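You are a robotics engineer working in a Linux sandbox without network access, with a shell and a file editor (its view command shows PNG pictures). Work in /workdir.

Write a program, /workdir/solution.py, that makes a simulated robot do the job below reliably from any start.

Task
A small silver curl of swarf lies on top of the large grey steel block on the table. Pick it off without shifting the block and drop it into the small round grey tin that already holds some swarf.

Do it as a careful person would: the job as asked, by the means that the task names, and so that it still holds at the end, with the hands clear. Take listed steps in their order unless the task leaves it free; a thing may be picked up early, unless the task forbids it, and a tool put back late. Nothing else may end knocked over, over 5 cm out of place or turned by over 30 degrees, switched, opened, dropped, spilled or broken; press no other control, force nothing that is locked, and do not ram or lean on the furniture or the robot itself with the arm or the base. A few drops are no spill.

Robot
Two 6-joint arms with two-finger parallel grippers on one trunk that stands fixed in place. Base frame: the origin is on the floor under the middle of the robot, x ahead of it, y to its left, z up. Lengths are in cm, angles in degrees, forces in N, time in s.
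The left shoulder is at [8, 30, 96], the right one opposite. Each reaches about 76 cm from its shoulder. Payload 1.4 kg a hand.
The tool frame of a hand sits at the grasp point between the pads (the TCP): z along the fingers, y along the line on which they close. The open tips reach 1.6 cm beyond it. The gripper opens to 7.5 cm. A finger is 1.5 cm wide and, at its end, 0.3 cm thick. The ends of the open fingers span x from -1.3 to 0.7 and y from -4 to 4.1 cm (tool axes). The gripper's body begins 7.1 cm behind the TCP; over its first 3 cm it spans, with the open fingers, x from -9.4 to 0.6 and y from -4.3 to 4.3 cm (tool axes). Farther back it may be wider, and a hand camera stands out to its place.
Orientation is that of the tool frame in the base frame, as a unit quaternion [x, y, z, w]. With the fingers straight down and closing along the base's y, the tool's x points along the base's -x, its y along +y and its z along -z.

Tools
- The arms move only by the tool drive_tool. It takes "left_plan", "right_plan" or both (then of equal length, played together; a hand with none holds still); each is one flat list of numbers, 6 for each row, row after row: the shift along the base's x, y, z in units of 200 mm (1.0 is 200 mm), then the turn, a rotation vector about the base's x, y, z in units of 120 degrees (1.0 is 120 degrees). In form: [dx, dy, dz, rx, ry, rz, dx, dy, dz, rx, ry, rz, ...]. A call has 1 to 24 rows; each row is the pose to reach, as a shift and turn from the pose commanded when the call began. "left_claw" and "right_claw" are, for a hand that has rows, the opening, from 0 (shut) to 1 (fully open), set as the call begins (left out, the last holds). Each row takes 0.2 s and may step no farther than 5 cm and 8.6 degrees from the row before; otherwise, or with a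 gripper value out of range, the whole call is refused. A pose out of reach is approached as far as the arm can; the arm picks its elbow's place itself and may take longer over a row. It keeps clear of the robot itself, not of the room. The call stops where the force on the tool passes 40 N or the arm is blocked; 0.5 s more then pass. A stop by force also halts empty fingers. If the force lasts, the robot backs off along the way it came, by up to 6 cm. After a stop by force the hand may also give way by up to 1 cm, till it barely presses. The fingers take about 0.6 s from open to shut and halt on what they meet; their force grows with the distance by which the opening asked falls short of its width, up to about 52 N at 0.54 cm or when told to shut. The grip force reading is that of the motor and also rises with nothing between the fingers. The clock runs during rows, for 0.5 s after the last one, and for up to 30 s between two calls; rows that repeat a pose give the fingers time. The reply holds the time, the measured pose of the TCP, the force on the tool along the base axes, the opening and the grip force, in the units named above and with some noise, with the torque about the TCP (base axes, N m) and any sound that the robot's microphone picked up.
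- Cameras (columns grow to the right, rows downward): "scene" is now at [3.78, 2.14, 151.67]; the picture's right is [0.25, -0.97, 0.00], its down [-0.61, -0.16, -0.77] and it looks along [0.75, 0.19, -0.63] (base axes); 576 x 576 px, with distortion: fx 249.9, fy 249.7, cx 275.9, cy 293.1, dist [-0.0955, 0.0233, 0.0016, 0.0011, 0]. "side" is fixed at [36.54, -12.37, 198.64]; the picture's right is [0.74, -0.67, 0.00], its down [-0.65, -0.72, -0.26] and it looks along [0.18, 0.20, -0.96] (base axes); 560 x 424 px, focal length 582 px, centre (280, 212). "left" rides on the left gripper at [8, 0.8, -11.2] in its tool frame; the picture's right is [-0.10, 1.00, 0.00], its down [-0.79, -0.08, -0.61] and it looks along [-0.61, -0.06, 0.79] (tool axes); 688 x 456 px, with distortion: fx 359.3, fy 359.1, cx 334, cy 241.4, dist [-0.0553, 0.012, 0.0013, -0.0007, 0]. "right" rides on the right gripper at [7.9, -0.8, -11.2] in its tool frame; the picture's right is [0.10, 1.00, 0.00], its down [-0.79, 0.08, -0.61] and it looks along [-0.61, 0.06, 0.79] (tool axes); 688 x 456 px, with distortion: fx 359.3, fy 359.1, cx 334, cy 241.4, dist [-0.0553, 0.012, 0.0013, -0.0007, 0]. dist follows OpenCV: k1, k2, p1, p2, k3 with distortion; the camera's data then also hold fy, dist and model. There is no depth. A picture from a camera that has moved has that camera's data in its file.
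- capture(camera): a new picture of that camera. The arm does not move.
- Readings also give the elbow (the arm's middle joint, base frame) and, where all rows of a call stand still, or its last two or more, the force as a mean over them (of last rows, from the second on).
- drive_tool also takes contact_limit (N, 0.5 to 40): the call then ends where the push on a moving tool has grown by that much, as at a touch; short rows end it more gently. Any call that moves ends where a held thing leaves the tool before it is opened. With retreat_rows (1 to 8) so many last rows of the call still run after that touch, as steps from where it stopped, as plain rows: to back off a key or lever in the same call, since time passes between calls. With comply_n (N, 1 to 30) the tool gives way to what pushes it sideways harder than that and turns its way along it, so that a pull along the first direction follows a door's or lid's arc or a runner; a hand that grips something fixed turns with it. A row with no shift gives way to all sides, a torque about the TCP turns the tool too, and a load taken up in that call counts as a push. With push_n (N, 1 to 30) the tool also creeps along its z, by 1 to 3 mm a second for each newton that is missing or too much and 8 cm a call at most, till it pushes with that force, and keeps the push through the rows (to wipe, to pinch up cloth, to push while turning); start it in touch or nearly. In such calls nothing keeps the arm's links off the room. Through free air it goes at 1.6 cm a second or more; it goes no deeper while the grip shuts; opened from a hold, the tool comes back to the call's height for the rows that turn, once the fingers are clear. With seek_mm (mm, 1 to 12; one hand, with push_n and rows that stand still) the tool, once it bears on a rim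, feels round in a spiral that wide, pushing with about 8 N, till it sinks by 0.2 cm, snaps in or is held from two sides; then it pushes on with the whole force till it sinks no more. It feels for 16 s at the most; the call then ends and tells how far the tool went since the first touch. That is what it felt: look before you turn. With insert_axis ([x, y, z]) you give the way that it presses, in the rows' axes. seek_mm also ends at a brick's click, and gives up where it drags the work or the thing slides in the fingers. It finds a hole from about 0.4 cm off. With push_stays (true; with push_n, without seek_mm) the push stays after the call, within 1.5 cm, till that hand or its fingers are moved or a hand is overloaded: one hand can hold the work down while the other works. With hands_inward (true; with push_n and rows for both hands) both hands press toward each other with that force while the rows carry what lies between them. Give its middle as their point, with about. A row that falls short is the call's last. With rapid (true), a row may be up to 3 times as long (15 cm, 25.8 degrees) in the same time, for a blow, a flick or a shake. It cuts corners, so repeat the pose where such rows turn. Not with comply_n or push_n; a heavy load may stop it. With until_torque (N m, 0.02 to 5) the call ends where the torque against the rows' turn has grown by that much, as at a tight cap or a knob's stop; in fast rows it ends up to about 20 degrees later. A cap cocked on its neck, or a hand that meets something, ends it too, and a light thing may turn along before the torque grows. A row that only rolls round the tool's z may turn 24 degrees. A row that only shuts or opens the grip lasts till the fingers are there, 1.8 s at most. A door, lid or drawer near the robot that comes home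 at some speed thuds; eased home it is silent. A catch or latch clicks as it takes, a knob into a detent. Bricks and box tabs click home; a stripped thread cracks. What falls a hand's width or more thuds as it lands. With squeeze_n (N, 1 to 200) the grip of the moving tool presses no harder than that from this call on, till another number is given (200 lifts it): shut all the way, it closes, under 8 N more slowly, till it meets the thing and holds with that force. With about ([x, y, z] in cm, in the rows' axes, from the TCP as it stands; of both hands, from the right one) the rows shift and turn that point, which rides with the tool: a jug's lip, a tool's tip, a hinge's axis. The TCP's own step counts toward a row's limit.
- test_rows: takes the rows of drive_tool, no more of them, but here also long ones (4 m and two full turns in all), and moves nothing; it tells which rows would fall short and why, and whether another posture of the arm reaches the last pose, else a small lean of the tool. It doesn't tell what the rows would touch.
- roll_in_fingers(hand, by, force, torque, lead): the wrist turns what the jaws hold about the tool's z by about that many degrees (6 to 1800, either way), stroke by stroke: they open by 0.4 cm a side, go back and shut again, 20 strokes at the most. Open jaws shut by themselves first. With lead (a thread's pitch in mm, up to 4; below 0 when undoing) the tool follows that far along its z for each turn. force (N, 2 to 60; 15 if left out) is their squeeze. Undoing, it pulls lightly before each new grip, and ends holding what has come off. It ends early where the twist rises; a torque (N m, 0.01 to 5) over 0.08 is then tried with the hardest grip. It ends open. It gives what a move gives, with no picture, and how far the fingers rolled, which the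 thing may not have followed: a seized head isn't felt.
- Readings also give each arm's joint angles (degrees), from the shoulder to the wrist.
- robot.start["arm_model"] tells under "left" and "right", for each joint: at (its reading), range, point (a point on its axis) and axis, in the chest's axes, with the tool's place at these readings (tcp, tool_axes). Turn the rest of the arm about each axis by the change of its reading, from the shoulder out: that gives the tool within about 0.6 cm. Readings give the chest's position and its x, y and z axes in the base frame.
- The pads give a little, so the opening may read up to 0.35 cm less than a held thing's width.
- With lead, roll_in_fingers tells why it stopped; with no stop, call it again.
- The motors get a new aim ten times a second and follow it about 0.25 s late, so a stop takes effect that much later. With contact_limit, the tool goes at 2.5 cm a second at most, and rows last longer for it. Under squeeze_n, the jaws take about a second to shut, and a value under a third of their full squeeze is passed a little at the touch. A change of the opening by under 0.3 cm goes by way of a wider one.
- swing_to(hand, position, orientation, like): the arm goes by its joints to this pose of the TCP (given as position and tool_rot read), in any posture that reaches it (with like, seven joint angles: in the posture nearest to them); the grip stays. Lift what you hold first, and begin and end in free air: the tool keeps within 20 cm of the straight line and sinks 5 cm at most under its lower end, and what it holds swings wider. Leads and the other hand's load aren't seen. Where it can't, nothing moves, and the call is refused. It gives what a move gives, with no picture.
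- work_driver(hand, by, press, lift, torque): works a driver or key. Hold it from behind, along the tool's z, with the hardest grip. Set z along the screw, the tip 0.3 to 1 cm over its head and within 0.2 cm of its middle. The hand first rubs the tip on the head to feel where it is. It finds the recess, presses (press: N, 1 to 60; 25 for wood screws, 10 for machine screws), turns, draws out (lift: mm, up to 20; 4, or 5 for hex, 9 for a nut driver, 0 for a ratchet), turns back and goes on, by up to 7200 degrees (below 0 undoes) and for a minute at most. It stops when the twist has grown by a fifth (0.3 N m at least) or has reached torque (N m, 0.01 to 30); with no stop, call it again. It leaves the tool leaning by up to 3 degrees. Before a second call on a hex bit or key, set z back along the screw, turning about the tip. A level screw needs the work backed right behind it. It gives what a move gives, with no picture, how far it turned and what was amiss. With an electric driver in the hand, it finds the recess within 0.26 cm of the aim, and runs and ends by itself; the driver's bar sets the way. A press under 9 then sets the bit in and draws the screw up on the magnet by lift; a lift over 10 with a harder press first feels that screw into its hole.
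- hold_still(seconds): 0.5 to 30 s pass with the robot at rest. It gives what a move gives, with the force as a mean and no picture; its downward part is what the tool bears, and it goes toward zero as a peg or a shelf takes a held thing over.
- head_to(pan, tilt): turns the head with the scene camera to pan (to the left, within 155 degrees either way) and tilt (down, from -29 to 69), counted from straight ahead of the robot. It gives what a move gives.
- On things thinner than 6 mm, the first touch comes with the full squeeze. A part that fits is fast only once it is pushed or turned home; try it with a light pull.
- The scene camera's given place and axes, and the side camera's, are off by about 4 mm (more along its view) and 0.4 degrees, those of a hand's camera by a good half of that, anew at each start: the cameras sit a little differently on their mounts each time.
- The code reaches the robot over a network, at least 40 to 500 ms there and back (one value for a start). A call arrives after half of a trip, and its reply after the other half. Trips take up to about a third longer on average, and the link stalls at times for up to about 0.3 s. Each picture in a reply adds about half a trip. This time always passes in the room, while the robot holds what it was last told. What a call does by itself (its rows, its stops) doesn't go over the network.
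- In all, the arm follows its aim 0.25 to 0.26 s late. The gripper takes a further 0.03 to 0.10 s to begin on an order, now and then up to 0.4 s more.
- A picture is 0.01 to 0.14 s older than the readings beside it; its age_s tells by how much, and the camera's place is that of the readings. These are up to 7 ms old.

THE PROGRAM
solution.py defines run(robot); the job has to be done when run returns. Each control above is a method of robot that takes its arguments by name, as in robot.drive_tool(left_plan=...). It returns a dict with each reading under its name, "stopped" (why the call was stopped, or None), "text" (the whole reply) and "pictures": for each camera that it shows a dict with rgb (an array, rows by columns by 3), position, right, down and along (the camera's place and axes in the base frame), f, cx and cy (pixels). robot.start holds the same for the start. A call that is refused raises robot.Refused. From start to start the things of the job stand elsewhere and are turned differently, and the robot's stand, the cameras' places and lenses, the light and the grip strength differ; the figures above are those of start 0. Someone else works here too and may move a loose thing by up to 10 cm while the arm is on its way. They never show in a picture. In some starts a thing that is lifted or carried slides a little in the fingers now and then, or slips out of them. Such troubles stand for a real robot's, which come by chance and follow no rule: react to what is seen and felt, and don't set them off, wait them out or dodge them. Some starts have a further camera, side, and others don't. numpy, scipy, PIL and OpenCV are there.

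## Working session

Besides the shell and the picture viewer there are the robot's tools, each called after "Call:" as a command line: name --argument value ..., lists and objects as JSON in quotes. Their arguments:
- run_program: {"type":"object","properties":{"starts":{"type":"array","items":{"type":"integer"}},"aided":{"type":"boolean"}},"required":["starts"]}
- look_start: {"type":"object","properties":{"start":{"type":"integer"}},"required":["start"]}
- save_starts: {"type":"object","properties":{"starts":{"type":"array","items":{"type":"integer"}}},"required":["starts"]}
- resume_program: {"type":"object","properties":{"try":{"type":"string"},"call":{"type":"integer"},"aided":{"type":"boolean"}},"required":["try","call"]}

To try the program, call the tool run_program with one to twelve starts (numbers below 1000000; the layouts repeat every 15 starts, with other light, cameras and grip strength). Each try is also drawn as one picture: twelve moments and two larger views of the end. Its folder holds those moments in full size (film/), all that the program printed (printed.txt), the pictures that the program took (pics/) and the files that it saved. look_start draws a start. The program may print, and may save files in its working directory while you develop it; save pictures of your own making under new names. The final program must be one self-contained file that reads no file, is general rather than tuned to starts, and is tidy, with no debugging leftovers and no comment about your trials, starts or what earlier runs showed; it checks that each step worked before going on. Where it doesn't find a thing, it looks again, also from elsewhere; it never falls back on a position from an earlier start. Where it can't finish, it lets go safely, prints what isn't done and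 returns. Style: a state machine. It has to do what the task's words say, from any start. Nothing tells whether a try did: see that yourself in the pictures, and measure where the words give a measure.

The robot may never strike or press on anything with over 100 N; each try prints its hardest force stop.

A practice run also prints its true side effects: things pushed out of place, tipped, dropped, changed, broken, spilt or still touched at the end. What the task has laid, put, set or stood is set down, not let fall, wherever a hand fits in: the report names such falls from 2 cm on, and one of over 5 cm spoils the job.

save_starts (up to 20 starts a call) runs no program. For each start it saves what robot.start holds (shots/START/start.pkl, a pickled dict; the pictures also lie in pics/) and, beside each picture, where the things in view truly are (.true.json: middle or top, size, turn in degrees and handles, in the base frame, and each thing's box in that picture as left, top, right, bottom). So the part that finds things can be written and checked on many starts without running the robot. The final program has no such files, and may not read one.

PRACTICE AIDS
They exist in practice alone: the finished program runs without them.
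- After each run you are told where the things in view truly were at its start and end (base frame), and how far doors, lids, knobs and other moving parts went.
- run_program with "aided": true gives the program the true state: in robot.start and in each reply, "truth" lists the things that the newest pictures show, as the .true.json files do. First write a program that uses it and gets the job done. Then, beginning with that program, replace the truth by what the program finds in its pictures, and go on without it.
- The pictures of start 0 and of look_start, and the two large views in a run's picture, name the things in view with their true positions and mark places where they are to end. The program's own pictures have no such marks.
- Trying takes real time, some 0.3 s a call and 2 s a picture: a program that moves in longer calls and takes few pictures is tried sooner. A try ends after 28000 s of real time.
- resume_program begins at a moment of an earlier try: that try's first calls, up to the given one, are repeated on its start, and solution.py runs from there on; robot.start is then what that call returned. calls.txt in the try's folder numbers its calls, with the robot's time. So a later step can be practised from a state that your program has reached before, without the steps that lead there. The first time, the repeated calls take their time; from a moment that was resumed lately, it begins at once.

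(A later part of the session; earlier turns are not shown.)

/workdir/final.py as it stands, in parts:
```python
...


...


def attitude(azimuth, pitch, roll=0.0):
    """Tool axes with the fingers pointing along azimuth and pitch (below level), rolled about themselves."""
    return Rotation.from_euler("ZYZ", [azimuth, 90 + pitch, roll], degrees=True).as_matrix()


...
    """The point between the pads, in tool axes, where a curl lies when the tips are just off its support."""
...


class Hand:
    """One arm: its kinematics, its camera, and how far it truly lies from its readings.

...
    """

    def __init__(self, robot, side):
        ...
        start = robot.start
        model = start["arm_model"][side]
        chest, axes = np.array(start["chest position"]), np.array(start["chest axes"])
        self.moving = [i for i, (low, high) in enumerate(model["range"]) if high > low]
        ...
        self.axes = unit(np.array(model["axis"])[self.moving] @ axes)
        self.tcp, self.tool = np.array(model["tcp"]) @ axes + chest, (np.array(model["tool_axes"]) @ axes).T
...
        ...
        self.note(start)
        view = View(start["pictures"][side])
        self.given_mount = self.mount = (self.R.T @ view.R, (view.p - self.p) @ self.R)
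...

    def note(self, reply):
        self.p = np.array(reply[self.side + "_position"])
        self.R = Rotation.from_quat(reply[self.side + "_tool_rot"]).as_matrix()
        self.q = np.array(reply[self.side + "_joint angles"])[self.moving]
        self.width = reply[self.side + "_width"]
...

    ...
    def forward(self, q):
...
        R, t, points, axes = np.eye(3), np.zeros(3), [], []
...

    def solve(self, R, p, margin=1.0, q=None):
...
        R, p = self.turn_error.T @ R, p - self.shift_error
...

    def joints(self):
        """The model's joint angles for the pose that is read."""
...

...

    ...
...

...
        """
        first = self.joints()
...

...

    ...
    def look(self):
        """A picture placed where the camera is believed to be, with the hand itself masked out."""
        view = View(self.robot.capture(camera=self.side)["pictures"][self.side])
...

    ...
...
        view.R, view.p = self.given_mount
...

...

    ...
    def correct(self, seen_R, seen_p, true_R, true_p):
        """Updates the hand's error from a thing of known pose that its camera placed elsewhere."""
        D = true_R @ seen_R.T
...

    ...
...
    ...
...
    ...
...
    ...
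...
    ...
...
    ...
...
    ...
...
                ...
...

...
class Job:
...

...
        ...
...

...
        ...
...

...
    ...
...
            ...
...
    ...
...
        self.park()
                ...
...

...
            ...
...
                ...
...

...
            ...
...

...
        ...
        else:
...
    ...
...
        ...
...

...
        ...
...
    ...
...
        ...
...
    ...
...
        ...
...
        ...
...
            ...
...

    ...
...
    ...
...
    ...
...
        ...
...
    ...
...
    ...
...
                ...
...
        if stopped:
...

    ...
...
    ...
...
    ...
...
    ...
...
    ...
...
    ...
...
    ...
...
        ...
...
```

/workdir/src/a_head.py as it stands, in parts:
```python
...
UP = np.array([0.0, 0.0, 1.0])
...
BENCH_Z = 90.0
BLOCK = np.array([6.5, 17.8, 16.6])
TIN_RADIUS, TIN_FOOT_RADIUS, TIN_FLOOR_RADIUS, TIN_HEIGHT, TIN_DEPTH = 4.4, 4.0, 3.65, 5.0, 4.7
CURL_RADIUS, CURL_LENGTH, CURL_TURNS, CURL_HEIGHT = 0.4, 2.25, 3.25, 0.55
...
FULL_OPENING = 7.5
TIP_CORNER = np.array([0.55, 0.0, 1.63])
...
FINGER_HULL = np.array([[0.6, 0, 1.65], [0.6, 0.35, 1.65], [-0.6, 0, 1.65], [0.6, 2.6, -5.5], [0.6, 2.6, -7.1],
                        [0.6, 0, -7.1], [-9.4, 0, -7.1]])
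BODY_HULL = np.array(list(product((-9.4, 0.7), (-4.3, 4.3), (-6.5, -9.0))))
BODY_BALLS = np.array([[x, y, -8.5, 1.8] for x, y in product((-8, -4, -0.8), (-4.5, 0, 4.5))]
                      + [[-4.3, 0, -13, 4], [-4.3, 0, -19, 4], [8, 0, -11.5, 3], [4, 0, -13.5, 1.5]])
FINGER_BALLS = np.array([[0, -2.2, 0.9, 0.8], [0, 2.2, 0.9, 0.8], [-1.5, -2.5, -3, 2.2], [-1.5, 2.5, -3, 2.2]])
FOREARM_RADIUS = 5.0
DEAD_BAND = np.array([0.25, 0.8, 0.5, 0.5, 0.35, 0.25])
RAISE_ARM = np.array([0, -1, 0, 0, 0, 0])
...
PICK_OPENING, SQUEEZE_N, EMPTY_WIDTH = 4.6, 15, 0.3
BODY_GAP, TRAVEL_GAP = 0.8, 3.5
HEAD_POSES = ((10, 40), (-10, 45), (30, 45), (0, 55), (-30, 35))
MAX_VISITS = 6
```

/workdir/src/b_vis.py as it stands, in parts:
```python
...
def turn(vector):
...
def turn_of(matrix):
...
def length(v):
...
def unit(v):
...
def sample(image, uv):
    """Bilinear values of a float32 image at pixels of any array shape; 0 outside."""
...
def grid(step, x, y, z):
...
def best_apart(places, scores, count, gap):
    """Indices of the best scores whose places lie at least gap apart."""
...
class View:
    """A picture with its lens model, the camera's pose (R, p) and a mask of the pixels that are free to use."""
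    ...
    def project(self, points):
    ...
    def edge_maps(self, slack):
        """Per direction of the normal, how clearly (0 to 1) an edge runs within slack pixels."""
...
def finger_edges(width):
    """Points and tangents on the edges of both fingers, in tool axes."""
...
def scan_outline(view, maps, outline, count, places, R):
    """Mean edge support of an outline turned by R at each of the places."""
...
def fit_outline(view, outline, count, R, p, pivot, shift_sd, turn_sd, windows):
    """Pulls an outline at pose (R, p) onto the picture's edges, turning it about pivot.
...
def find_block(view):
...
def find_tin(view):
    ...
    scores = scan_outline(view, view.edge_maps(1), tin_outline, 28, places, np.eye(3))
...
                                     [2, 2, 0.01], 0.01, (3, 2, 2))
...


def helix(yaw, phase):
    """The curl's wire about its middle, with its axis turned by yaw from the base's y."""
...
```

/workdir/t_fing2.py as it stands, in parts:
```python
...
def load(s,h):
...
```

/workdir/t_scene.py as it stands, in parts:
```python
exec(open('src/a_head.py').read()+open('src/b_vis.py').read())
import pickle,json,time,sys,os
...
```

```bash
cd /workdir/src && python3 - <<'E'
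s=open('b_vis.py').read()
old=s[s.index("    best, second = best_apart(places, scores, 2, 5.0)"):s.index("def helix(")]
new='''    _, rim, share = max((fit_outline(view, tin_outline, 48, np.eye(3), places[i], places[i],
                                     [2, 2, 0.01], 0.01, (3, 2, 2))
                         for i in best_apart(places, scores, 3, 3.0)), key=lambda fit: fit[2])
    return rim if share > 0.85 else None


'''
s=s.replace(old,new); open('b_vis.py','w').write(s)
E
cat > c_hand.py <<'E'


# Motion


class Trouble(Exception):
    """A step did not work out."""


class Slipped(Trouble):
    """The curl has left the fingers."""


def attitude(azimuth, pitch, roll=0.0):
    """Tool axes with the fingers pointing along azimuth and pitch (below level), rolled about themselves."""
    return Rotation.from_euler("ZYZ", [azimuth, 90 + pitch, roll], degrees=True).as_matrix()


def heading(azimuth):
    return np.array([np.cos(np.radians(azimuth)), np.sin(np.radians(azimuth)), 0.0])


def pinch_point(pitch):
    """The point between the pads, in tool axes, where a curl lies when the tips are just off its support."""
    ahead = np.clip((pitch - 45) * 0.018, -0.35, 0.6)
    return TIP_CORNER + np.array([ahead, 0, CURL_HEIGHT - 0.1]) @ attitude(0, pitch)


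class Hand:
    """One arm: its kinematics, its camera, and how far it truly lies from its readings.

    Poses passed in and out are true ones as far as that is known; R and p are as read.
    """

    def __init__(self, robot, side):
        self.robot, self.side = robot, side
        self.outward = 1 if side == "left" else -1
        start = robot.start
        model = start["arm_model"][side]
        chest, axes = np.array(start["chest position"]), np.array(start["chest axes"])
        self.moving = [i for i, (low, high) in enumerate(model["range"]) if high > low]
        self.at = np.array(model["at"])[self.moving]
        self.points = np.array(model["point"])[self.moving] @ axes + chest
        self.axes = unit(np.array(model["axis"])[self.moving] @ axes)
        self.tcp, self.tool = np.array(model["tcp"]) @ axes + chest, (np.array(model["tool_axes"]) @ axes).T
        self.low, self.high = np.array(model["range"], float)[self.moving].T
        self.low[2] = 16  # The elbow's stretched position: keeps it bent one way.
        self.turn_error, self.shift_error, self.lag = np.eye(3), np.zeros(3), np.zeros(6)
        self.pinch = pinch_point(45)
        self.note(start)
        view = View(start["pictures"][side])
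        self.given_mount = self.mount = (self.R.T @ view.R, (view.p - self.p) @ self.R)
        self.home = self.solve(attitude(30 * self.outward, 55), self.points[0] + 29 * heading(30 * self.outward) + 15 * UP)

    def note(self, reply):
        self.p = np.array(reply[self.side + "_position"])
        self.R = Rotation.from_quat(reply[self.side + "_tool_rot"]).as_matrix()
        self.q = np.array(reply[self.side + "_joint angles"])[self.moving]
        self.width = reply[self.side + "_width"]
        return reply

    def pose(self):
        return self.turn_error @ self.R, self.p + self.shift_error

    def pinch_place(self):
        R, p = self.pose()
        return p + R @ self.pinch

    def bearing(self, point):
        x, y, _ = point - self.points[0]
        return np.degrees(np.arctan2(y, x))

    def distance(self, points):
        return length((points - self.points[0])[..., :2])

    def forward(self, q):
        """The tool's pose as it would be read, and each joint's place and axis."""
        R, t, points, axes = np.eye(3), np.zeros(3), [], []
        for point, axis, angle in zip(self.points, self.axes, np.radians(q - self.at)):
            points.append(R @ point + t)
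            axes.append(R @ axis)
            R = R @ cv2.Rodrigues(axis * angle)[0]
            t = points[-1] - R @ point
        return R @ self.tool, R @ self.tcp + t, np.array(points), np.array(axes)

    def solve(self, R, p, margin=1.0, q=None):
        """Joint angles that bring the tool to a pose with margin degrees to spare, or None."""
        R, p = self.turn_error.T @ R, p - self.shift_error
        q = np.array([-self.bearing(p), 25, 90, 10, 90, 0]) if q is None else q
        for _ in range(40):
            now_R, now_p, points, axes = self.forward(q)
            miss = np.r_[p - now_p, 20 * turn_of(R @ now_R.T)]
            if length(miss) < 0.01:
                return q if np.all((q > self.low + margin) & (q < self.high - margin)) else None
            J = np.vstack([np.cross(axes, now_p - points).T, 20 * axes.T])
            step = np.degrees(np.linalg.solve(J.T @ J + 0.5 * np.eye(6), J.T @ miss))
            q = np.clip(q + step * 25 / max(25, np.abs(step).max()), self.low, self.high)
        return None

    def joints(self):
        """The model's joint angles for the pose that is read."""
        q = self.solve(*self.pose(), margin=-1, q=self.q)
        return self.q if q is None else q

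    def balls(self, q, fingers):
        """Middles and radii of balls that fill the forearm and the hand."""
        R, p, points, _ = self.forward(q)
        balls = np.vstack([BODY_BALLS, FINGER_BALLS]) if fingers else BODY_BALLS
        offsets = np.vstack([balls[:, :3] @ R.T, np.linspace(points[2], points[3], 8) - p])
        return offsets @ self.turn_error.T + p + self.shift_error, np.r_[balls[:, 3], [FOREARM_RADIUS] * 8]

    def drive(self, rows, **options):
        plan = [float(x) for shift, rotation in rows for x in np.r_[shift / 20, np.degrees(rotation) / 120]]
        return self.note(self.robot.drive_tool(**{self.side + "_plan": plan}, **options))

    def follow(self, stations, step=3.5):
        """Moves through joint-space stations, step cm a row, easing in and out. Returns why it stopped, or None.

        Each joint is led by the angle by which friction makes it trail its command.
        """
        first = self.joints()
        dense = np.vstack([first] + [np.linspace(a, b, 21)[1:] for a, b in zip([first, *stations], stations)])
        poses = [self.forward(q) for q in dense]
        rows_needed = np.r_[0, np.cumsum([max(length(b[1] - a[1]) / step,
                                              np.degrees(length(turn_of(b[0] @ a[0].T))) / 6.5, 1e-6)
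                                          for a, b in zip(poses, poses[1:])])]
        marks = np.linspace(0, rows_needed[-1], int(np.ceil(rows_needed[-1])) + 1)
        aims, lag, before = [], self.lag, first
        for mark in np.convolve(np.r_[0, marks, marks[-1], marks[-1]], [0.25, 0.5, 0.25], "valid"):
            q = np.array([np.interp(mark, rows_needed, joint) for joint in dense.T])
            lag = lag + np.clip(np.abs(q - before) / 0.3, 0, 0.6) * (DEAD_BAND * np.sign(q - before) - lag)
            aims.append(q + lag)
            before = q
        aims.append(aims[-1])
        aim = first + self.lag
        for chunk in np.array_split(np.array(aims), -(-len(aims) // 24)):
            R0, p0, _, _ = self.forward(aim)
            stopped = self.drive([(p - p0, turn_of(R @ R0.T)) for R, p, _, _ in map(self.forward, chunk)])["stopped"]
            if stopped:
                self.lag = np.zeros(6)
                return stopped
            aim = chunk[-1]
        self.lag = np.clip(aim - self.joints(), -1.5 * DEAD_BAND, 1.5 * DEAD_BAND)
        return None

    def touch_down(self, depth):
        """Sinks in small steps till the fingertips rest on something; False if they do not within depth."""
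        heights = [self.p[2]]
        while heights[0] - heights[-1] < depth:
            self.drive([(-0.4 * UP, np.zeros(3))])
            heights.append(self.p[2])
            if len(heights) > 2 and heights[-3] - heights[-1] < 0.25:
                self.drive([(0.4 * UP, np.zeros(3))])
                return True
        return False

    def grip(self, width):
        claw = {self.side + "_claw": min(1.0, width / FULL_OPENING)}
        self.drive([(np.zeros(3), np.zeros(3))] * 6, squeeze_n=SQUEEZE_N, **claw)

    def look(self):
        """A picture placed where the camera is believed to be, with the hand itself masked out."""
        view = View(self.robot.capture(camera=self.side)["pictures"][self.side])
        self.R = view.R @ self.given_mount[0].T
        self.p = view.p - self.R @ self.given_mount[1]
        self.place(view)
        R, p = self.pose()
        mask = np.zeros(view.free.shape, np.uint8)
        fingers = [(FINGER_HULL + [0, self.width / 2, 0]) * [1, side, 1] for side in (-1, 1)]
        for hull in fingers + [BODY_HULL]:
            cv2.fillConvexPoly(mask, cv2.convexHull(np.rint(view.project(hull @ R.T + p)).astype(np.int32)), 1)
        view.free = 1 - cv2.dilate(mask, np.ones((5, 5))).astype(np.float32)
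        return view

    def place(self, view):
        R, p = self.pose()
        view.R, view.p = R @ self.mount[0], R @ self.mount[1] + p

    def calibrate(self, view):
        """Finds the camera's true mounting from the fingers' outline in its picture; False if that is unclear."""
        view.R, view.p = self.given_mount
        view.free[:] = 1
        points, tangents = finger_edges(self.width)

        def outline(eye, _):
            return points, tangents, np.ones(np.shape(eye)[:-1] + (len(points),), bool)

        places = np.array(list(product(np.arange(-0.8, 0.81, 0.08), repeat=3)))
        scores = scan_outline(view, view.edge_maps(1), outline, 0, places, np.eye(3))
        R, p, share = max((fit_outline(view, outline, 0, np.eye(3), places[i], view.p, 0.25, 0.2, (4, 3, 2, 2))
                           for i in best_apart(places, scores, 3, 0.25)), key=lambda fit: fit[2])
        if share > 0.7:
            self.mount = (R.T @ view.R, R.T @ (view.p - p))
        return share > 0.7

    def correct(self, seen_R, seen_p, true_R, true_p):
        """Updates the hand's error from a thing of known pose that its camera placed elsewhere."""
        D = true_R @ seen_R.T
        self.shift_error = true_p + D @ (self.pose()[1] - seen_p) - self.p
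        self.turn_error = D @ self.turn_error


class Bench:
    """Where the block and the tin stand, and how an arm gets about between them."""

    def __init__(self):
        self.block_axes = self.block_top = self.tin_rim = None

    def room(self, points):
        """How far points lie from the block and the tin."""
        block = np.abs((points - self.block_top) @ self.block_axes + BLOCK[2] / 2 * UP) - BLOCK / 2
        offset = points - self.tin_rim
        tin = np.stack([length(offset[..., :2]) - TIN_RADIUS, offset[..., 2]], -1)
        return np.minimum(length(np.maximum(block, 0)), length(np.maximum(tin, 0)))

    def gap(self, hand, q, fingers):
        """How close an arm comes to the block, the tin or the bench."""
        middles, radii = hand.balls(q, fingers)
        return np.min(np.minimum(self.room(middles), middles[:, 2] - BENCH_Z) - radii)

    def block_places(self):
        """Where a curl may lie on the block."""
        x, y, _ = BLOCK / 2 - 0.4
        return grid(0.25, (-x, x), (-y, y), CURL_HEIGHT) @ self.block_axes.T + self.block_top

    def shown(self, view, places):
        """Which of the places a hand picture shows closely and unhidden."""
        rays = view.p - places
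        sight_lines = places[:, None] + np.arange(0, 24, 1.5)[:, None] * unit(rays)[:, None]
        return ((sample(cv2.erode(view.free, np.ones((15, 15)), borderValue=0), view.project(places)) > 0.99)
                & (length(rays) < 46) & (self.room(sight_lines).min(1) > 0.3))

    def postures(self, hand, points, azimuth, steepest, margin):
        """The steepest pitch at which the pinch point gets to all points with the arm clear, and the joints there."""
        for pitch in range(steepest, 10, -2):
            R = attitude(azimuth, pitch)
            postures = []
            for point in points:
                q = hand.solve(R, point - R @ hand.pinch, margin)
                if q is None or self.gap(hand, q, fingers=False) < BODY_GAP:
                    break
                postures.append(q)
            else:
                return pitch, postures
        return None, None

    def survey_posture(self, hand, target, distance, steepest, first_side):
        """Joints that show a target beside the fingers, from above: the hand is rolled with its camera to one side."""
        for back, pitch, side in product((0, 6), range(steepest, -10, -5), (first_side, -first_side)):
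            R = attitude(hand.bearing(target) - 22 * side, pitch, -90 * side)
            ray = R @ hand.mount[0] @ unit(np.array([0.52 * side, -0.12, 1]))
            q = hand.solve(R, target - (distance + back) * ray - R @ hand.mount[1], 8)
            if q is not None and self.gap(hand, q, fingers=True) > TRAVEL_GAP:
                return q
        return None

    def route(self, hand, goal):
        """Stations to the goal: straight in the joints if that is clear, else with the arm raised on the way."""
        first = hand.joints()
        ends = [(hand.forward(q)[1], self.gap(hand, q, fingers=True)) for q in (first, goal)]

        def clear(q):
            tcp = hand.forward(q)[1]
            return self.gap(hand, q, fingers=True) > min(TRAVEL_GAP, *(gap + 0.25 * length(tcp - p) - 0.3 for p, gap in ends))

        for via, (up, down) in product(([], [hand.home]), sorted(product((0, 5, 10, 18), repeat=2), key=sum)):
            stations = [first + up * RAISE_ARM, *via, goal + down * RAISE_ARM, goal]
            if all(clear(q) for a, b in zip([first, *stations], stations) for q in np.linspace(a, b, 24)):
                return stations
        raise Trouble("there is no clear way for the arm")
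E
cat > d_job.py <<'E'


# The job


class State(Enum):
    PREPARE = auto()
    LOCATE = auto()
    SEARCH_BLOCK = auto()
    SEARCH_BENCH = auto()
    APPROACH = auto()
    GRASP = auto()
    CARRY = auto()
    RELEASE = auto()
    CHECK = auto()
    DONE = auto()
    FAILED = auto()


class Job:
    """Each state has a method of its name that does one step, checks it and returns the next state."""

    def __init__(self, robot):
        self.robot = robot
        self.hands = [Hand(robot, side) for side in ("left", "right")]
        self.hand = self.hands[0]
        self.bench = Bench()
        self.curl = self.curl_yaw = self.lost_at = None
        self.azimuth = self.pitch = None
        self.holding = False
        self.problem = "the job was not begun"

    def run(self):
        state, visits = State.PREPARE, Counter()
        while state not in (State.DONE, State.FAILED):
            visits[state] += 1
            if visits[state] > MAX_VISITS:
                break
            try:
                state = getattr(self, state.name.lower())()
            except Slipped as trouble:
                state = self.report(trouble, State.SEARCH_BLOCK if self.above_block(self.lost_at, 6) else State.SEARCH_BENCH)
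            except (Trouble, self.robot.Refused) as trouble:
                state = self.report(trouble, State.LOCATE)
        self.finish()
        print("Done: the curl is in the tin." if state is State.DONE else f"Not done: the curl is not in the tin, as {self.problem}.")

    def report(self, problem, state):
        self.problem = str(problem)
        print(f"Setback: {problem}.")
        return state

    # States

    def prepare(self):
        """Calibrates the hand cameras and parks both hands above bench height, out of the head camera's way."""
        for hand in self.hands:
            calibrated = hand.calibrate(View(self.robot.start["pictures"][hand.side]))
            R, p = hand.pose()
            raised = hand.solve(R, p + max(0.0, BENCH_Z + 6 - p[2]) * UP, q=hand.q)
            if hand.follow([hand.q + 15 * RAISE_ARM if raised is None else raised, hand.home]):
                return self.report(f"the {hand.side} arm was stopped on its way up", State.FAILED)
            if not calibrated:
                hand.calibrate(hand.look())
        return State.LOCATE

    def locate(self):
        """Finds the block and the tin with the head camera, turning the head if need be."""
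        self.park()
        block = tin = None
        for pose in (None, *HEAD_POSES):
            if pose:
                self.robot.head_to(pan=pose[0], tilt=pose[1])
            view = self.head_view()
            block = block or find_block(view)
            tin = find_tin(view) if tin is None else tin
            if block and tin is not None:
                (self.bench.block_axes, self.bench.block_top), self.bench.tin_rim = block, tin
                return State.CARRY if self.holding else State.SEARCH_BLOCK
        return self.report(f"the {'tin' if block else 'block'} was not found", State.FAILED)

    def search_block(self):
        """Looks for the curl on the block's top, from a second side if the first does not show it."""
        top = self.bench.block_top
        self.use(min(self.hands, key=lambda hand: hand.distance(top)))
        for distance, steepest, side in ((24, 30, 1), (22, 45, -1), (20, 15, 1)):
            view = self.survey(top, distance, steepest, side * self.hand.outward)
            if view is None:
                continue
            if not self.sight_block(view, search_outline, 1.0, 3.0):
                raise Trouble("the block is no longer where it was")
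            places = self.bench.block_places()
            if self.spot_curl(view, places[self.bench.shown(view, places)], 16, 0.5):
                return State.APPROACH
        return self.report("the curl was not found on the block", State.SEARCH_BENCH)

    def search_bench(self):
        """Looks over all of the bench that the hands reach, beginning where the curl was lost."""
        origin = self.bench.block_top if self.lost_at is None else self.lost_at
        unseen = self.bench_places()
        for _ in range(10):
            if len(unseen) == 0:
                break
            target = unseen[np.argmin(length((unseen - origin)[:, :2]))]
            shown = self.scan_bench(target, unseen)
            if self.curl is not None:
                return State.APPROACH
            unseen = unseen[~shown & (length(unseen - target) > 6)]
        return self.report("the curl was found neither on the block nor on the bench", State.FAILED)

    def approach(self):
        """Brings the open fingers to a little short of the curl."""
        on_block = self.above_block(self.curl)
        hands = [self.hand] if on_block else sorted(self.hands, key=lambda hand: hand.distance(self.curl))
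        for hand in hands:
            if self.plan_grasp(hand, 56 if on_block else 74):
                break
        else:
            return self.report("the curl lies where no hand can grasp it", State.FAILED)
        self.use(hand)
        hand.pinch = pinch_point(self.pitch)
        hand.grip(PICK_OPENING)
        self.travel(self.posture(self.standoff()))
        if on_block and not self.sight_block(hand.look(), search_outline, 0.6, 1.2):
            raise Trouble("the block is no longer where it was")
        return State.GRASP

    def grasp(self):
        """Lowers the fingers round the curl, pinches it and lifts it."""
        on_block = self.above_block(self.curl)
        aligned = self.lower_to_block() if on_block else self.lower_to_bench()
        if aligned:
            self.hand.grip(0)
            self.holding = self.hand.width > EMPTY_WIDTH
        self.bring(self.hand.pinch_place() + 3 * UP - heading(self.azimuth), 1.5)
        if self.holding:
            return State.CARRY
        self.lost_at = self.curl
        return self.report("the fingers did not get hold of the curl", State.SEARCH_BLOCK if on_block else State.SEARCH_BENCH)

    def carry(self):
        """Takes the curl to above the tin and makes sure with the hand camera that the tin is there."""
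        tin = find_tin(self.head_view())
        if tin is not None:
            self.bench.tin_rim = tin
        self.azimuth = self.hand.bearing(self.bench.tin_rim)
        points = [self.bench.tin_rim + height * UP for height in (5, 0.5)]
        self.pitch, postures = self.bench.postures(self.hand, points, self.azimuth, 60, 8)
        if postures is None:
            return self.report("the tin is out of reach", State.FAILED)
        self.travel(postures[0], 2.5)
        self.sight_tin(1.5, 0.7, 2.5)
        return State.RELEASE

    def release(self):
        """Lowers the curl into the tin's mouth as far as the fingers fit, lets go and draws the fingers out."""
        hand = self.hand
        beyond = 0.6 * heading(self.azimuth)
        self.bring(self.bench.tin_rim + beyond + 2.5 * UP, 1.5)
        self.sight_tin(0.5, 0.55, 1.0)
        opening = hand.width + 1.0
        point = self.bench.tin_rim + beyond
        self.bring(point + self.release_height(point, opening) * UP, 1.0)
        offset = hand.pinch_place() - self.bench.tin_rim
        if length(offset[:2]) > 2.0 or offset[2] > 1.5:
            raise Trouble("the fingers did not get into the tin's mouth")
        hand.grip(opening)
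        self.holding = False
        self.bring(hand.pinch_place() + 5 * UP, 1.5)
        return State.CHECK

    def check(self):
        """Makes sure that the curl has neither stayed in the fingers nor landed beside the tin."""
        self.hand.grip(0)
        self.holding = self.hand.width > EMPTY_WIDTH
        if self.holding:
            return self.report("the curl stayed in the fingers", State.CARRY)
        self.hand.grip(PICK_OPENING)
        self.scan_bench(self.bench.tin_rim - TIN_HEIGHT * UP, self.bench_places(), self.hand)
        if self.curl is not None:
            return self.report("the curl landed beside the tin", State.APPROACH)
        return State.DONE

    def finish(self):
        """Puts a curl that is still held back where it was taken from, and parks the hand."""
        for step in (self.put_back, self.park):
            try:
                step()
            except (Trouble, self.robot.Refused) as trouble:
                print(f"Setback while clearing up: {trouble}.")

    # Seeing

    def head_view(self):
        return View(self.robot.capture(camera="scene")["pictures"]["scene"])

    def survey(self, target, distance, steepest, side):
        """A hand picture of a target from above, or None if the arm cannot get there."""
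        q = self.bench.survey_posture(self.hand, target, distance, steepest, side)
        if q is None:
            return None
        self.travel(q)
        return self.hand.look()

    def sight_block(self, view, fit, shift_sd, turn_sd, **options):
        """Corrects the hand's error by the block's edges; False if the picture does not show them there."""
        pose = self.bench.block_axes, self.bench.block_top
        R, p, share = fit(view, block_outline, R=pose[0], p=pose[1], pivot=self.hand.pose()[1],
                          shift_sd=shift_sd, turn_sd=turn_sd, **options)
        if share > 0.65:
            self.hand.correct(R, p, *pose)
            self.hand.place(view)
        return share > 0.65

    def sight_tin(self, shift_sd, least_share, tolerance):
        """Takes the tin's place from the hand camera, and corrects the hand's height by its rim."""
        rim = self.bench.tin_rim
        _, seen, share = search_outline(self.hand.look(), tin_outline, np.eye(3), rim, self.hand.pose()[1], shift_sd, 1.5)
        if share < least_share or abs(seen[2] - rim[2]) > tolerance or length(seen - rim) > 2 * tolerance:
            raise Trouble("the tin is no longer where it was")
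        self.hand.shift_error[2] += rim[2] - seen[2]
        self.bench.tin_rim = np.r_[seen[:2], rim[2]]

    def spot_curl(self, view, places, count, least):
        self.curl, self.curl_yaw = find_curl(view, places, count, least) or (None, None)
        return self.curl is not None

    def bench_places(self):
        places = grid(0.5, (30, 85), (-60, 60), BENCH_Z + CURL_HEIGHT)
        reach = np.minimum(*[hand.distance(places) for hand in self.hands])
        return places[(reach < 72) & (self.bench.room(places) > 0.5)]

    def scan_bench(self, target, places, hand=None):
        """Looks for the curl at the places round a target, and again from closer by. Returns which places it saw."""
        self.use(hand or min(self.hands, key=lambda hand: hand.distance(target)))
        self.curl = None
        view = self.survey(target, 34, 55, self.hand.outward)
        if view is None:
            return np.zeros(len(places), bool)
        shown = self.bench.shown(view, places)
        if self.spot_curl(view, places[shown], 12, 0.48):
            view = self.survey(self.curl, 25, 45, self.hand.outward)
            if view is not None:
                near = places[length(places - self.curl) < 4]
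                self.spot_curl(view, near[self.bench.shown(view, near)], 3, 0.48)
        return shown

    def above_block(self, point, margin=0.0):
        offset = (point - self.bench.block_top) @ self.bench.block_axes
        return offset[2] > -1 and np.all(np.abs(offset[:2]) < BLOCK[:2] / 2 + 0.5 + margin)

    # Moving

    def move(self, stations, step):
        stopped = self.hand.follow(stations, step)
        if self.holding and (stopped or self.hand.width <= EMPTY_WIDTH):
            self.hand.grip(0)
            if self.hand.width <= EMPTY_WIDTH:
                self.holding, self.lost_at = False, self.hand.pinch_place()
                raise Slipped("the curl slipped out of the fingers")
        if stopped:
            raise Trouble(f"the arm was stopped ({stopped})")

    def travel(self, goal, step=3.5):
        self.move(self.bench.route(self.hand, goal), step)

    def posture(self, point):
        """Joints for the pinch point at the planned attitude, or a flatter one where that is out of reach."""
        _, postures = self.bench.postures(self.hand, [point], self.azimuth, self.pitch, 1)
        if postures is None:
            raise Trouble("the arm does not get where it should")
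        return postures[0]

    def bring(self, point, step):
        self.move([self.posture(point)], step)

    def park(self):
        if np.abs(self.hand.q - self.hand.home).max() > 5:
            self.travel(self.hand.home)

    def use(self, hand):
        if hand is not self.hand:
            self.park()
            self.hand = hand

    def standoff(self):
        return self.curl + 4.5 * UP - (5 if self.above_block(self.curl) else 1) * heading(self.azimuth)

    def plan_grasp(self, hand, steepest):
        """Chooses an attitude that takes the curl by its ends or, failing that, across; False if there is none."""
        bearing = hand.bearing(self.curl)
        for across in (0, 90):
            self.azimuth = bearing + (self.curl_yaw + across - bearing + 90) % 180 - 90
            points = [self.curl - 0.5 * UP, self.curl + 3 * UP, self.standoff()]
            self.pitch, postures = self.bench.postures(hand, points, self.azimuth, steepest, 9)
            if postures is not None:
                return True
        return False

    def aligned(self):
        ahead, aside, above = (self.hand.pinch_place() - self.curl) @ turn(np.radians(self.azimuth) * UP)
        return abs(ahead) < 0.25 and abs(aside) < 0.6 and above < 0.12

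    def lower_to_block(self):
        """Comes down round the curl, correcting the hand by the block's edges after each step."""
        for height, step in ((2.6, 3.0), (1.2, 1.0), *[(-0.3, 0.6)] * 4):
            self.bring(self.curl + height * UP, step)
            self.sight_block(self.hand.look(), fit_outline, 0.2, 0.4, count=60, windows=(8, 5, 3, 2, 2))
            if self.aligned():
                break
        return length(self.hand.pinch_place() - self.curl) < 0.8

    def lower_to_bench(self):
        """Comes down round the curl by sight, feels for the bench, and comes down anew if it stands off the curl."""
        if not self.follow_curl():
            return False
        self.bring(self.curl + 2.8 * UP, 1.5)
        for _ in range(4):
            if not self.follow_curl():
                return False
            self.bring(self.curl + 1.2 * UP, 1.0)
            self.feel_support()
            if not self.follow_curl():
                return False
            if self.aligned():
                break
            self.bring(self.hand.pinch_place() + 2.5 * UP, 1.0)
        return length(self.hand.pinch_place() - self.curl) < 0.8

    def follow_curl(self):
        """Finds the curl on the bench anew from close by; False if it is gone."""
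        view = self.hand.look()
        places = self.curl + grid(0.3, (-4, 4), (-4, 4), 0)
        found = find_curl(view, places[sample(view.free, view.project(places)) > 0.99], 3, 0.35)
        if found:
            self.curl = found[0]
        return bool(found)

    def feel_support(self):
        """Sets the fingertips down on what the curl lay on, and corrects the hand's height by that."""
        if not self.hand.touch_down(4.0):
            raise Trouble("the fingers found nothing to rest on")
        self.hand.shift_error[2] += self.curl[2] - 0.1 - self.hand.pinch_place()[2]

    def release_height(self, point, opening):
        """The lowest height over a point of the tin's mouth at which the opened fingers and the arm stay clear."""
        R = attitude(self.azimuth, self.pitch)
        fingers = (finger_edges(opening)[0] - self.hand.pinch) @ R.T + point - self.bench.tin_rim
        over_wall = fingers[length(fingers[:, :2]) > TIN_RADIUS - 0.9]
        for height in np.arange(max(-2.0, 0.5 - over_wall[:, 2].min()), 0.5, 0.25):
            if self.bench.postures(self.hand, [point + height * UP], self.azimuth, self.pitch, 1)[0] == self.pitch:
                return height
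        return 0.5

    def put_back(self):
        if not self.holding:
            return
        if not self.plan_grasp(self.hand, 56 if self.above_block(self.curl) else 74):
            raise Trouble("the curl cannot be put back")
        self.travel(self.posture(self.curl + 3 * UP), 2.5)
        self.bring(self.curl + 1.5 * UP, 1.0)
        self.feel_support()
        self.hand.grip(self.hand.width + 1.5)
        self.holding = False
        self.bring(self.curl + 3 * UP, 1.0)


def run(robot):
    Job(robot).run()
E
cd /workdir && cat > trace.py <<'E'

import pickle, contextlib, time, sys
class Logged:
    def __init__(s,r): s.r=r; s.start=r.start; s.log=[('start',{},r.start)]; s.Refused=r.Refused; s.n=0
    def __getattr__(s,n):
        def f(**kw):
            rep=getattr(s.r,n)(**kw); s.log.append((n,kw,rep))
            for l in rep['text'].split('\n'):
                if ':' not in l or not l.startswith(('left_','right_','clock','chest','head pan')):
                    if not l.startswith(('left joints','right joints','taken')): print('   !!',len(s.log)-1,l[:200])
            return rep
        return f
_L=[None]
def _wrap(owner,name,after):
    f=getattr(owner,name) if owner else globals()[name]
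    def g(*a,**k):
        t=time.process_time(); r=f(*a,**k); after(a,k,r,time.process_time()-t); return r
    setattr(owner,name,g) if owner else globals().__setitem__(name,g)
def _n(): return len(_L[0].log)-1
for _s in State:
    if hasattr(Job,_s.name.lower()):
        _wrap(Job,_s.name.lower(),lambda a,k,r,t,_s=_s:print('==',_n(),_s.name,'->',r.name,a[0].hand.side,'curl',a[0].curl,a[0].curl_yaw,'az',a[0].azimuth and round(a[0].azimuth),'pitch',a[0].pitch,'tin',a[0].bench.tin_rim,'w',a[0].hand.width,'cpu %.1f'%t))
_wrap(None,'search_outline',lambda a,k,r,t:print('   search',_n(),a[1].__name__,'%.2f'%r[2],r[1]-(a[3] if len(a)>3 else k['p']),np.degrees(turn_of(r[0]))))
_wrap(Job,'sight_block',lambda a,k,r,t:print('   blockfix',_n(),r,a[0].hand.shift_error,np.degrees(turn_of(a[0].hand.turn_error))))
_M=[]
_wrap(None,'match_curl',lambda a,k,r,t:_M.append(r))
def _fc(a,k,r,t):
    M=sorted(_M,key=lambda m:-m[0]); _M.clear()
    if M: print('   curl',_n(),'%.2f'%M[0][0],M[0][1],M[0][2],'next',['%.2f'%m[0] for m in M if length(m[1]-M[0][1])>2.5][:1])
    else: print('   curl: no places')
_wrap(None,'find_curl',_fc)
_wrap(None,'find_tin',lambda a,k,r,t:print('   find_tin',_n(),r))
_wrap(None,'find_block',lambda a,k,r,t:print('   find_block',_n(),r and r[1]))
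_wrap(Job,'bring',lambda a,k,r,t:print('   bring',_n(),a[1],'miss',a[0].hand.pinch_place()-a[1],'w',a[0].hand.width))
_wrap(Job,'aligned',lambda a,k,r,t:print('   aligned',r,a[0].hand.pinch_place()-a[0].curl))
_wrap(Hand,'calibrate',lambda a,k,r,t:print('   calib',a[0].side,r,a[0].mount[1]-a[0].given_mount[1]))
_wrap(Hand,'touch_down',lambda a,k,r,t:print('   touch',_n(),r,a[0].pinch_place()))
_wrap(Bench,'route',lambda a,k,r,t:print('   route',_n(),len(r),'up %.0f down %.0f'%(a[1].joints()[1]-r[0][1],r[-1][1]-r[-2][1]),r[-1].round()))
_run=run
def run(robot):
    np.set_printoptions(precision=2,suppress=True,linewidth=200)
    L=_L[0]=Logged(robot)
    try:
        with open('out.txt','w') as f, contextlib.redirect_stdout(f): _run(L)
    finally:
        print(''.join(l for l in open('out.txt') if l.startswith(('Setback','Done','Not')))[:600])
        for n,k,r in L.log:
            if n!='start':
                for p in r.get('pictures',{}).values(): p['rgb']=None
        pickle.dump(L.log,open('log.pkl','wb'))
E
cat > build.sh <<'E'
#!/bin/bash
cd /workdir; cat src/a_head.py src/b_vis.py src/c_hand.py src/d_job.py > final.py
cat final.py "$@" > solution.py
E
chmod +x build.sh; ./build.sh trace.py
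cat > t_plan.py <<'E'
exec(open('final.py').read())
import pickle,json,time,sys,os
np.set_printoptions(precision=1,suppress=True,linewidth=200)
class Rb: pass
for s in range(15):
    d=pickle.load(open(f'shots/{s}/start.pkl','rb')); r=Rb(); r.start=d
    th=json.load(open(f'shots/{s}/pics/000_scene.true.json'))['things']
    b=np.array([t for t in th if 'block' in t['name']][0]['centre'])+[0,0,8.3]; tin=np.array([t for t in th if 'tin' in t['name']][0]['centre'])+[0,0,2.5]
    J=Job(r); B=J.bench; B.block_axes,B.block_top,B.tin_rim=np.eye(3),b,tin
    J.curl,J.curl_yaw=b+[-1.7,-6,.55],0.
    out=[]
    for H in J.hands:
        c=H.calibrate(View(d['pictures'][H.side]))
        ok=J.plan_grasp(H,56); p1=(J.azimuth,J.pitch)
        J.azimuth=H.bearing(tin); J.pitch,po=B.postures(H,[tin+5*UP,tin+.5*UP],J.azimuth,60,8); J.hand=H
        h=J.release_height(tin+.6*heading(J.azimuth),3.3) if po else 0
        sv=[B.survey_posture(H,b,d_,st,sd*H.outward) is not None for d_,st,sd in ((24, 30, 1), (22, 45, -1), (20, 15, 1))]
        out.append(f'{H.side} cal {c} grasp {p1[0]:.0f} {p1[1]} drop {J.pitch} h {h:.1f} {sv}')
    print(s,*out,J.hands[0].home if s==0 else '')
E
python3 t_plan.py
```

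```text
0 left cal True grasp 0 28 drop 44 h -1.8 [True, True, True] right cal True grasp 90 None drop 54 h -2.0 [True, True, True] [-30.  -15.8 101.8  59.   90.   -0. ]
1 left cal True grasp 0 48 drop 50 h -2.0 [True, True, True] right cal True grasp 90 None drop 60 h -2.0 [True, True, True] 
2 left cal True grasp 0 22 drop 42 h -1.5 [True, True, True] right cal True grasp 90 None drop 60 h -2.0 [True, True, True] 
3 left cal True grasp 0 24 drop 44 h -1.8 [True, True, True] right cal True grasp 90 None drop 60 h -2.0 [True, True, True] 
4 left cal True grasp 0 32 drop 28 h -0.3 [True, True, True] right cal True grasp 0 22 drop 60 h -2.0 [True, True, True] 
5 left cal True grasp 0 46 drop 56 h -2.0 [True, True, True] right cal True grasp 0 36 drop 60 h -2.0 [True, True, True] 
6 left cal True grasp 0 34 drop 60 h -2.0 [True, True, True] right cal True grasp 90 None drop 54 h -2.0 [True, True, True] 
7 left cal True grasp 0 16 drop 50 h -2.0 [True, True, True] right cal True grasp 90 None drop 56 h -2.0 [True, True, True] 
8 left cal True grasp 0 50 drop 60 h -2.0 [True, True, True] right cal True grasp 0 26 drop 60 h -2.0 [True, True, True] 
9 left cal True grasp 0 40 drop 32 h -1.0 [True, True, True] right cal True grasp 0 30 drop 60 h -2.0 [True, True, True] 
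10 left cal True grasp 0 28 drop 36 h -1.2 [True, True, True] right cal True grasp 90 None drop 60 h -2.0 [True, True, True] 
11 left cal True grasp 0 34 drop 36 h -1.2 [True, True, True] right cal True grasp 90 None drop 60 h -2.0 [True, True, True] 
12 left cal True grasp 0 52 drop 58 h -2.0 [True, True, True] right cal True grasp 0 14 drop 60 h -2.0 [True, True, True] 
13 left cal True grasp 0 22 drop 60 h -2.0 [True, True, True] right cal True grasp 90 None drop 60 h -2.0 [True, True, True] 
14 left cal True grasp 0 46 drop 44 h -1.8 [True, True, True] right cal True grasp 0 22 drop 60 h -2.0 [True, True, True] 
```

Call:
run_program --starts '[30,34,37]'

```text
start 30: the program ran to its end; ended at 74 s after 31 calls; force stops 0; side effects: none; picture: runs/009_start30/film.png
truly, at the start (base frame, cm): swarf curl middle [64.5, 9.0, 107.1], turned -90.0 degrees; swarf tin middle [56.4, -4.9, 92.5], turned -163.0 degrees; swarf curl middle [56.7, -6.9, 90.9], turned -153.0 degrees; swarf curl middle [55.9, -4.4, 90.9], turned -166.0 degrees; paint brush middle [68.0, -41.0, 90.8], turned -82.0 degrees; large grey steel block middle [66.2, 15.0, 98.3], turned -90.0 degrees
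truly, at the end (base frame, cm): swarf curl middle [57.1, -5.0, 92.0], turned -123.0 degrees; swarf tin middle [56.4, -4.9, 92.5], turned -163.0 degrees; paint brush middle [68.0, -41.0, 90.8], turned -82.0 degrees; blue shop rag middle [72.2, 51.8, 90.1], its own corners [[60.6, 62.7, 90.1], [61.2, 40.9, 90.1], [83.2, 41.4, 90.1], [82.6, 63.2, 90.1]], 100% lying open
truly, parts that move: front vice jaw slides from -12 (shut) to 22 (open) mm: 0.4 at the start, 0.4 to 0.4 on the way, 0.4 at the end; red plate lock lever turns from 0 (shut) to 60 (open) degrees: 0 at the start, 0 to 0 on the way, 0 at the end; brass vice spindle turns from -3960 (shut) to 2160 (open) degrees: -65 at the start, -65 to -65 on the way, -65 at the end
Done: the curl is in the tin.

start 34: the program ran to its end; ended at 74 s after 32 calls; force stops 0; side effects: none; picture: runs/009_start34/film.png
truly, at the start (base frame, cm): swarf curl middle [58.3, 3.7, 107.1], turned -90.0 degrees; swarf tin middle [52.6, -21.4, 92.5], turned -133.0 degrees; swarf curl middle [51.1, -20.0, 90.9], turned -142.0 degrees; swarf curl middle [51.9, -21.2, 90.9], turned -136.0 degrees; swarf curl middle [53.1, -21.9, 90.9], turned -130.0 degrees; swarf curl middle [53.9, -23.0, 90.9], turned -124.0 degrees; large grey steel block middle [60.0, 9.7, 98.3], turned -90.0 degrees; red T-handle vice wrench middle [69.9, -15.4, 91.2], turned -85.0 degrees; paint brush middle [68.0, -41.0, 90.8], turned -82.0 degrees
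truly, at the end (base frame, cm): swarf curl middle [53.9, -23.8, 92.0], turned -129.0 degrees; swarf tin middle [52.6, -21.4, 92.5], turned -133.0 degrees; swarf curl middle [51.9, -21.2, 90.9], turned -136.0 degrees; swarf curl middle [53.9, -23.0, 90.9], turned -123.0 degrees; swarf curl middle [51.1, -20.0, 90.9], turned -142.0 degrees; swarf curl middle [53.1, -21.9, 90.9], turned -130.0 degrees; paint brush middle [68.0, -41.0, 90.8], turned -82.0 degrees
truly, parts that move: red plate lock lever turns from 0 (shut) to 60 (open) degrees: 0 at the start, 0 to 0 on the way, 0 at the end
Done: the curl is in the tin.

start 37: the program ran to its end; ended at 72 s after 29 calls; force stops 0; side effects: none; picture: runs/009_start37/film.png
truly, at the start (base frame, cm): swarf curl middle [67.8, 4.0, 107.1], turned -90.0 degrees; swarf tin middle [54.4, -3.3, 92.5], turned 66.0 degrees; swarf curl middle [53.8, -3.0, 90.9], turned 69.0 degrees; swarf curl middle [52.7, -2.2, 90.9], turned 75.0 degrees; swarf curl middle [56.2, -4.1, 90.9], turned 57.0 degrees; swarf curl middle [55.1, -3.3, 90.9], turned 63.0 degrees; large grey steel block middle [69.5, 10.0, 98.3], turned -90.0 degrees; red T-handle vice wrench middle [79.4, -15.1, 91.2], turned -85.0 degrees
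truly, at the end (base frame, cm): swarf curl middle [54.4, -3.4, 92.0], turned -127.0 degrees; swarf tin middle [54.4, -3.3, 92.5], turned 66.0 degrees
Done: the curl is in the tin.
```

```bash
cd /workdir && cat runs/009_start34/out.txt | cut -c1-190; echo; cat runs/009_start37/out.txt | cut -c1-190
```

```text
   calib left True [-0.15 -0.08  0.15]
   calib right True [-0.12  0.21 -0.02]
== 2 PREPARE -> LOCATE left curl None None az None pitch None tin None w 7.5 cpu 0.9
   find_block 3 [ 60.63  10.23 106.6 ]
   find_tin 3 [ 52.26 -20.82  95.  ]
== 3 LOCATE -> SEARCH_BLOCK left curl None None az None pitch None tin [ 52.26 -20.82  95.  ] w 7.5 cpu 1.8
   route 3 3 up 0 down 0 [12. 37. 32. 55. 64. 74.]
   search 5 block_outline 0.92 [ 0.03 -0.31 -0.56] [ 2.23 -1.03 -0.78]
   blockfix 5 True [0.23 0.81 0.69] [-2.23  1.03  0.6 ]
   curl 5 0.73 [ 58.92   4.1  107.15] 3.0 next ['0.40']
== 5 SEARCH_BLOCK -> APPROACH left curl [ 58.92   4.1  107.15] 3.0 az None pitch None tin [ 52.26 -20.82  95.  ] w 7.5 cpu 3.9
   route 6 3 up 0 down 0 [ 39.  32.  48.  50. 125.  23.]
   search 8 block_outline 0.95 [-0.29  0.52  0.73] [ 0.53  0.84 -0.53]
   blockfix 8 True [ 0.48  0.3  -0.09] [-2.77  0.19  0.92]
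== 8 APPROACH -> GRASP left curl [ 58.92   4.1  107.15] 3.0 az 3 pitch 32 tin [ 52.26 -20.82  95.  ] w 4.65 cpu 1.1
   bring 9 [ 58.92   4.1  109.75] miss [-0.36  0.44  0.22] w 4.65
   blockfix 10 True [ 0.44  0.1  -0.06] [-2.63  0.23  0.83]
   aligned False [-0.39  0.2   2.88]
   bring 11 [ 58.92   4.1  108.35] miss [0.21 0.06 0.29] w 4.65
   blockfix 12 True [ 0.42  0.1  -0.14] [-2.52  0.26  0.79]
   aligned False [0.15 0.06 1.51]
   bring 13 [ 58.92   4.1  106.85] miss [0.17 0.   0.54] w 4.65
   blockfix 14 True [ 0.45  0.2  -0.13] [-2.6   0.3   0.78]
   aligned False [0.16 0.09 0.32]
   bring 15 [ 58.92   4.1  106.85] miss [0.11 0.01 0.19] w 4.65
   blockfix 16 True [ 0.48  0.35 -0.07] [-2.73  0.34  0.78]
   aligned True [0.13 0.14 0.03]
   bring 18 [ 58.1    4.27 110.1 ] miss [0.22 0.36 0.02] w 2.33
== 18 GRASP -> CARRY left curl [ 58.92   4.1  107.15] 3.0 az 3 pitch 32 tin [ 52.26 -20.82  95.  ] w 2.33 cpu 0.2
   find_tin 19 [ 52.28 -20.83  95.  ]
   route 19 3 up 5 down 0 [49. 56. 36. 26. 91. -2.]
   search 21 tin_outline 0.94 [ 0.91 -0.37  0.51] [-1.59 -1.55  1.16]
== 21 CARRY -> RELEASE left curl [ 58.92   4.1  107.15] 3.0 az -48 pitch 26 tin [ 53.18 -21.2   95.  ] w 2.33 cpu 1.5
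   bring 22 [ 53.59 -21.65  97.5 ] miss [-0.01 -0.04  0.53] w 2.33
   search 23 tin_outline 0.96 [ 0.26  0.25 -0.08] [-1.54 -1.63  0.44]
   bring 24 [ 53.85 -21.4   95.34] miss [ 0.01  0.23 -1.11] w 2.33
   bring 26 [ 53.89 -21.13  99.24] miss [ 0.06  0.03 -0.29] w 3.32
== 26 RELEASE -> CHECK left curl [ 58.92   4.1  107.15] 3.0 az -48 pitch 26 tin [ 53.45 -20.96  95.  ] w 3.32 cpu 0.6
   route 28 3 up 0 down 0 [44. 43. 40. 42. 69. 75.]
   curl 30 0.39 [ 58.29 -29.36  90.55] 78.0 next ['0.37']
== 30 CHECK -> DONE left curl None None az -48 pitch 26 tin [ 53.45 -20.96  95.  ] w 4.62 cpu 1.9
   route 30 3 up 0 down 0 [-30. -16. 102.  59.  90.  -0.]
Done: the curl is in the tin.

   calib left True [-0.25  0.15  0.22]
   calib right True [ 0.26 -0.01 -0.17]
== 2 PREPARE -> LOCATE left curl None None az None pitch None tin None w 7.5 cpu 1.0
   find_block 3 [ 70.14  10.56 106.6 ]
   find_tin 3 [55.02 -2.97 95.  ]
== 3 LOCATE -> SEARCH_BLOCK left curl None None az None pitch None tin [55.02 -2.97 95.  ] w 7.5 cpu 1.8
   route 3 3 up 0 down 0 [ 8. 38. 46. 23. 60. 81.]
   search 5 block_outline 0.87 [-0.01 -1.03  0.08] [ 1.05 -1.86  1.6 ]
   blockfix 5 True [0.43 1.43 0.09] [-1.05  1.86 -1.73]
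   curl 5 0.80 [ 68.47   4.49 107.15] 0.0 next ['0.39']
== 5 SEARCH_BLOCK -> APPROACH left curl [ 68.47   4.49 107.15] 0.0 az None pitch None tin [55.02 -2.97 95.  ] w 7.5 cpu 3.9
   route 6 3 up 0 down 0 [ 34.  36.  55.  16. 125.   9.]
   search 8 block_outline 0.92 [-0.37  0.34  0.44] [-0.85  1.1   0.02]
   blockfix 8 True [ 0.69  1.03 -0.6 ] [-0.18  0.77 -1.88]
== 8 APPROACH -> GRASP left curl [ 68.47   4.49 107.15] 0.0 az 0.0 pitch 16 tin [55.02 -2.97 95.  ] w 4.63 cpu 1.0
   bring 9 [ 68.47   4.49 109.75] miss [-0.08  0.15  0.09] w 4.63
   blockfix 10 True [ 0.69  1.03 -0.6 ] [-0.13  0.77 -1.88]
   aligned False [-0.13  0.13  2.85]
   bring 11 [ 68.47   4.49 108.35] miss [ 0.12  0.04 -0.91] w 4.63
   blockfix 12 True [ 0.71  1.02 -0.71] [-0.13  0.77 -1.87]
   aligned False [0.08 0.03 0.29]
   bring 13 [ 68.47   4.49 106.85] miss [0.08 0.   0.2 ] w 4.63
   blockfix 14 True [ 0.71  1.05 -0.67] [-0.09  0.78 -1.86]
   aligned True [0.01 0.   0.05]
   bring 16 [ 67.56   4.54 110.1 ] miss [ 0.18  0.01 -0.22] w 2.32
== 16 GRASP -> CARRY left curl [ 68.47   4.49 107.15] 0.0 az 0.0 pitch 16 tin [55.02 -2.97 95.  ] w 2.32 cpu 0.2
   find_tin 17 [55.03 -2.97 95.  ]
   route 17 3 up 5 down 5 [36. 49. 34. 55. 93.  2.]
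   search 19 tin_outline 0.83 [ 0.25  0.15 -0.39] [ 1.25 -0.55 -0.99]
== 19 CARRY -> RELEASE left curl [ 68.47   4.49 107.15] 0.0 az -34 pitch 48 tin [55.28 -2.82 95.  ] w 2.32 cpu 1.3
   bring 20 [55.78 -3.16 97.5 ] miss [-0.1   0.06 -1.03] w 2.32
   search 21 tin_outline 0.79 [-0.1   0.31  0.16] [ 0.87 -1.25  1.68]
   bring 22 [55.68 -2.85 93.15] miss [ 0.18  0.12 -0.34] w 2.32
   bring 24 [55.85 -2.71 97.8 ] miss [ 0.06  0.08 -0.25] w 3.32
== 24 RELEASE -> CHECK left curl [ 68.47   4.49 107.15] 0.0 az -34 pitch 48 tin [55.18 -2.51 95.  ] w 3.32 cpu 0.4
   route 26 3 up 0 down 0 [36. 39. 36. 61. 78. 77.]
   curl 28 0.37 [50.47 10.8  90.55] 72.0 next ['0.32']
== 28 CHECK -> DONE left curl None None az -34 pitch 48 tin [55.18 -2.51 95.  ] w 4.57 cpu 2.2
   route 28 3 up 0 down 0 [-30. -16. 102.  59.  90.   0.]
Done: the curl is in the tin.
```

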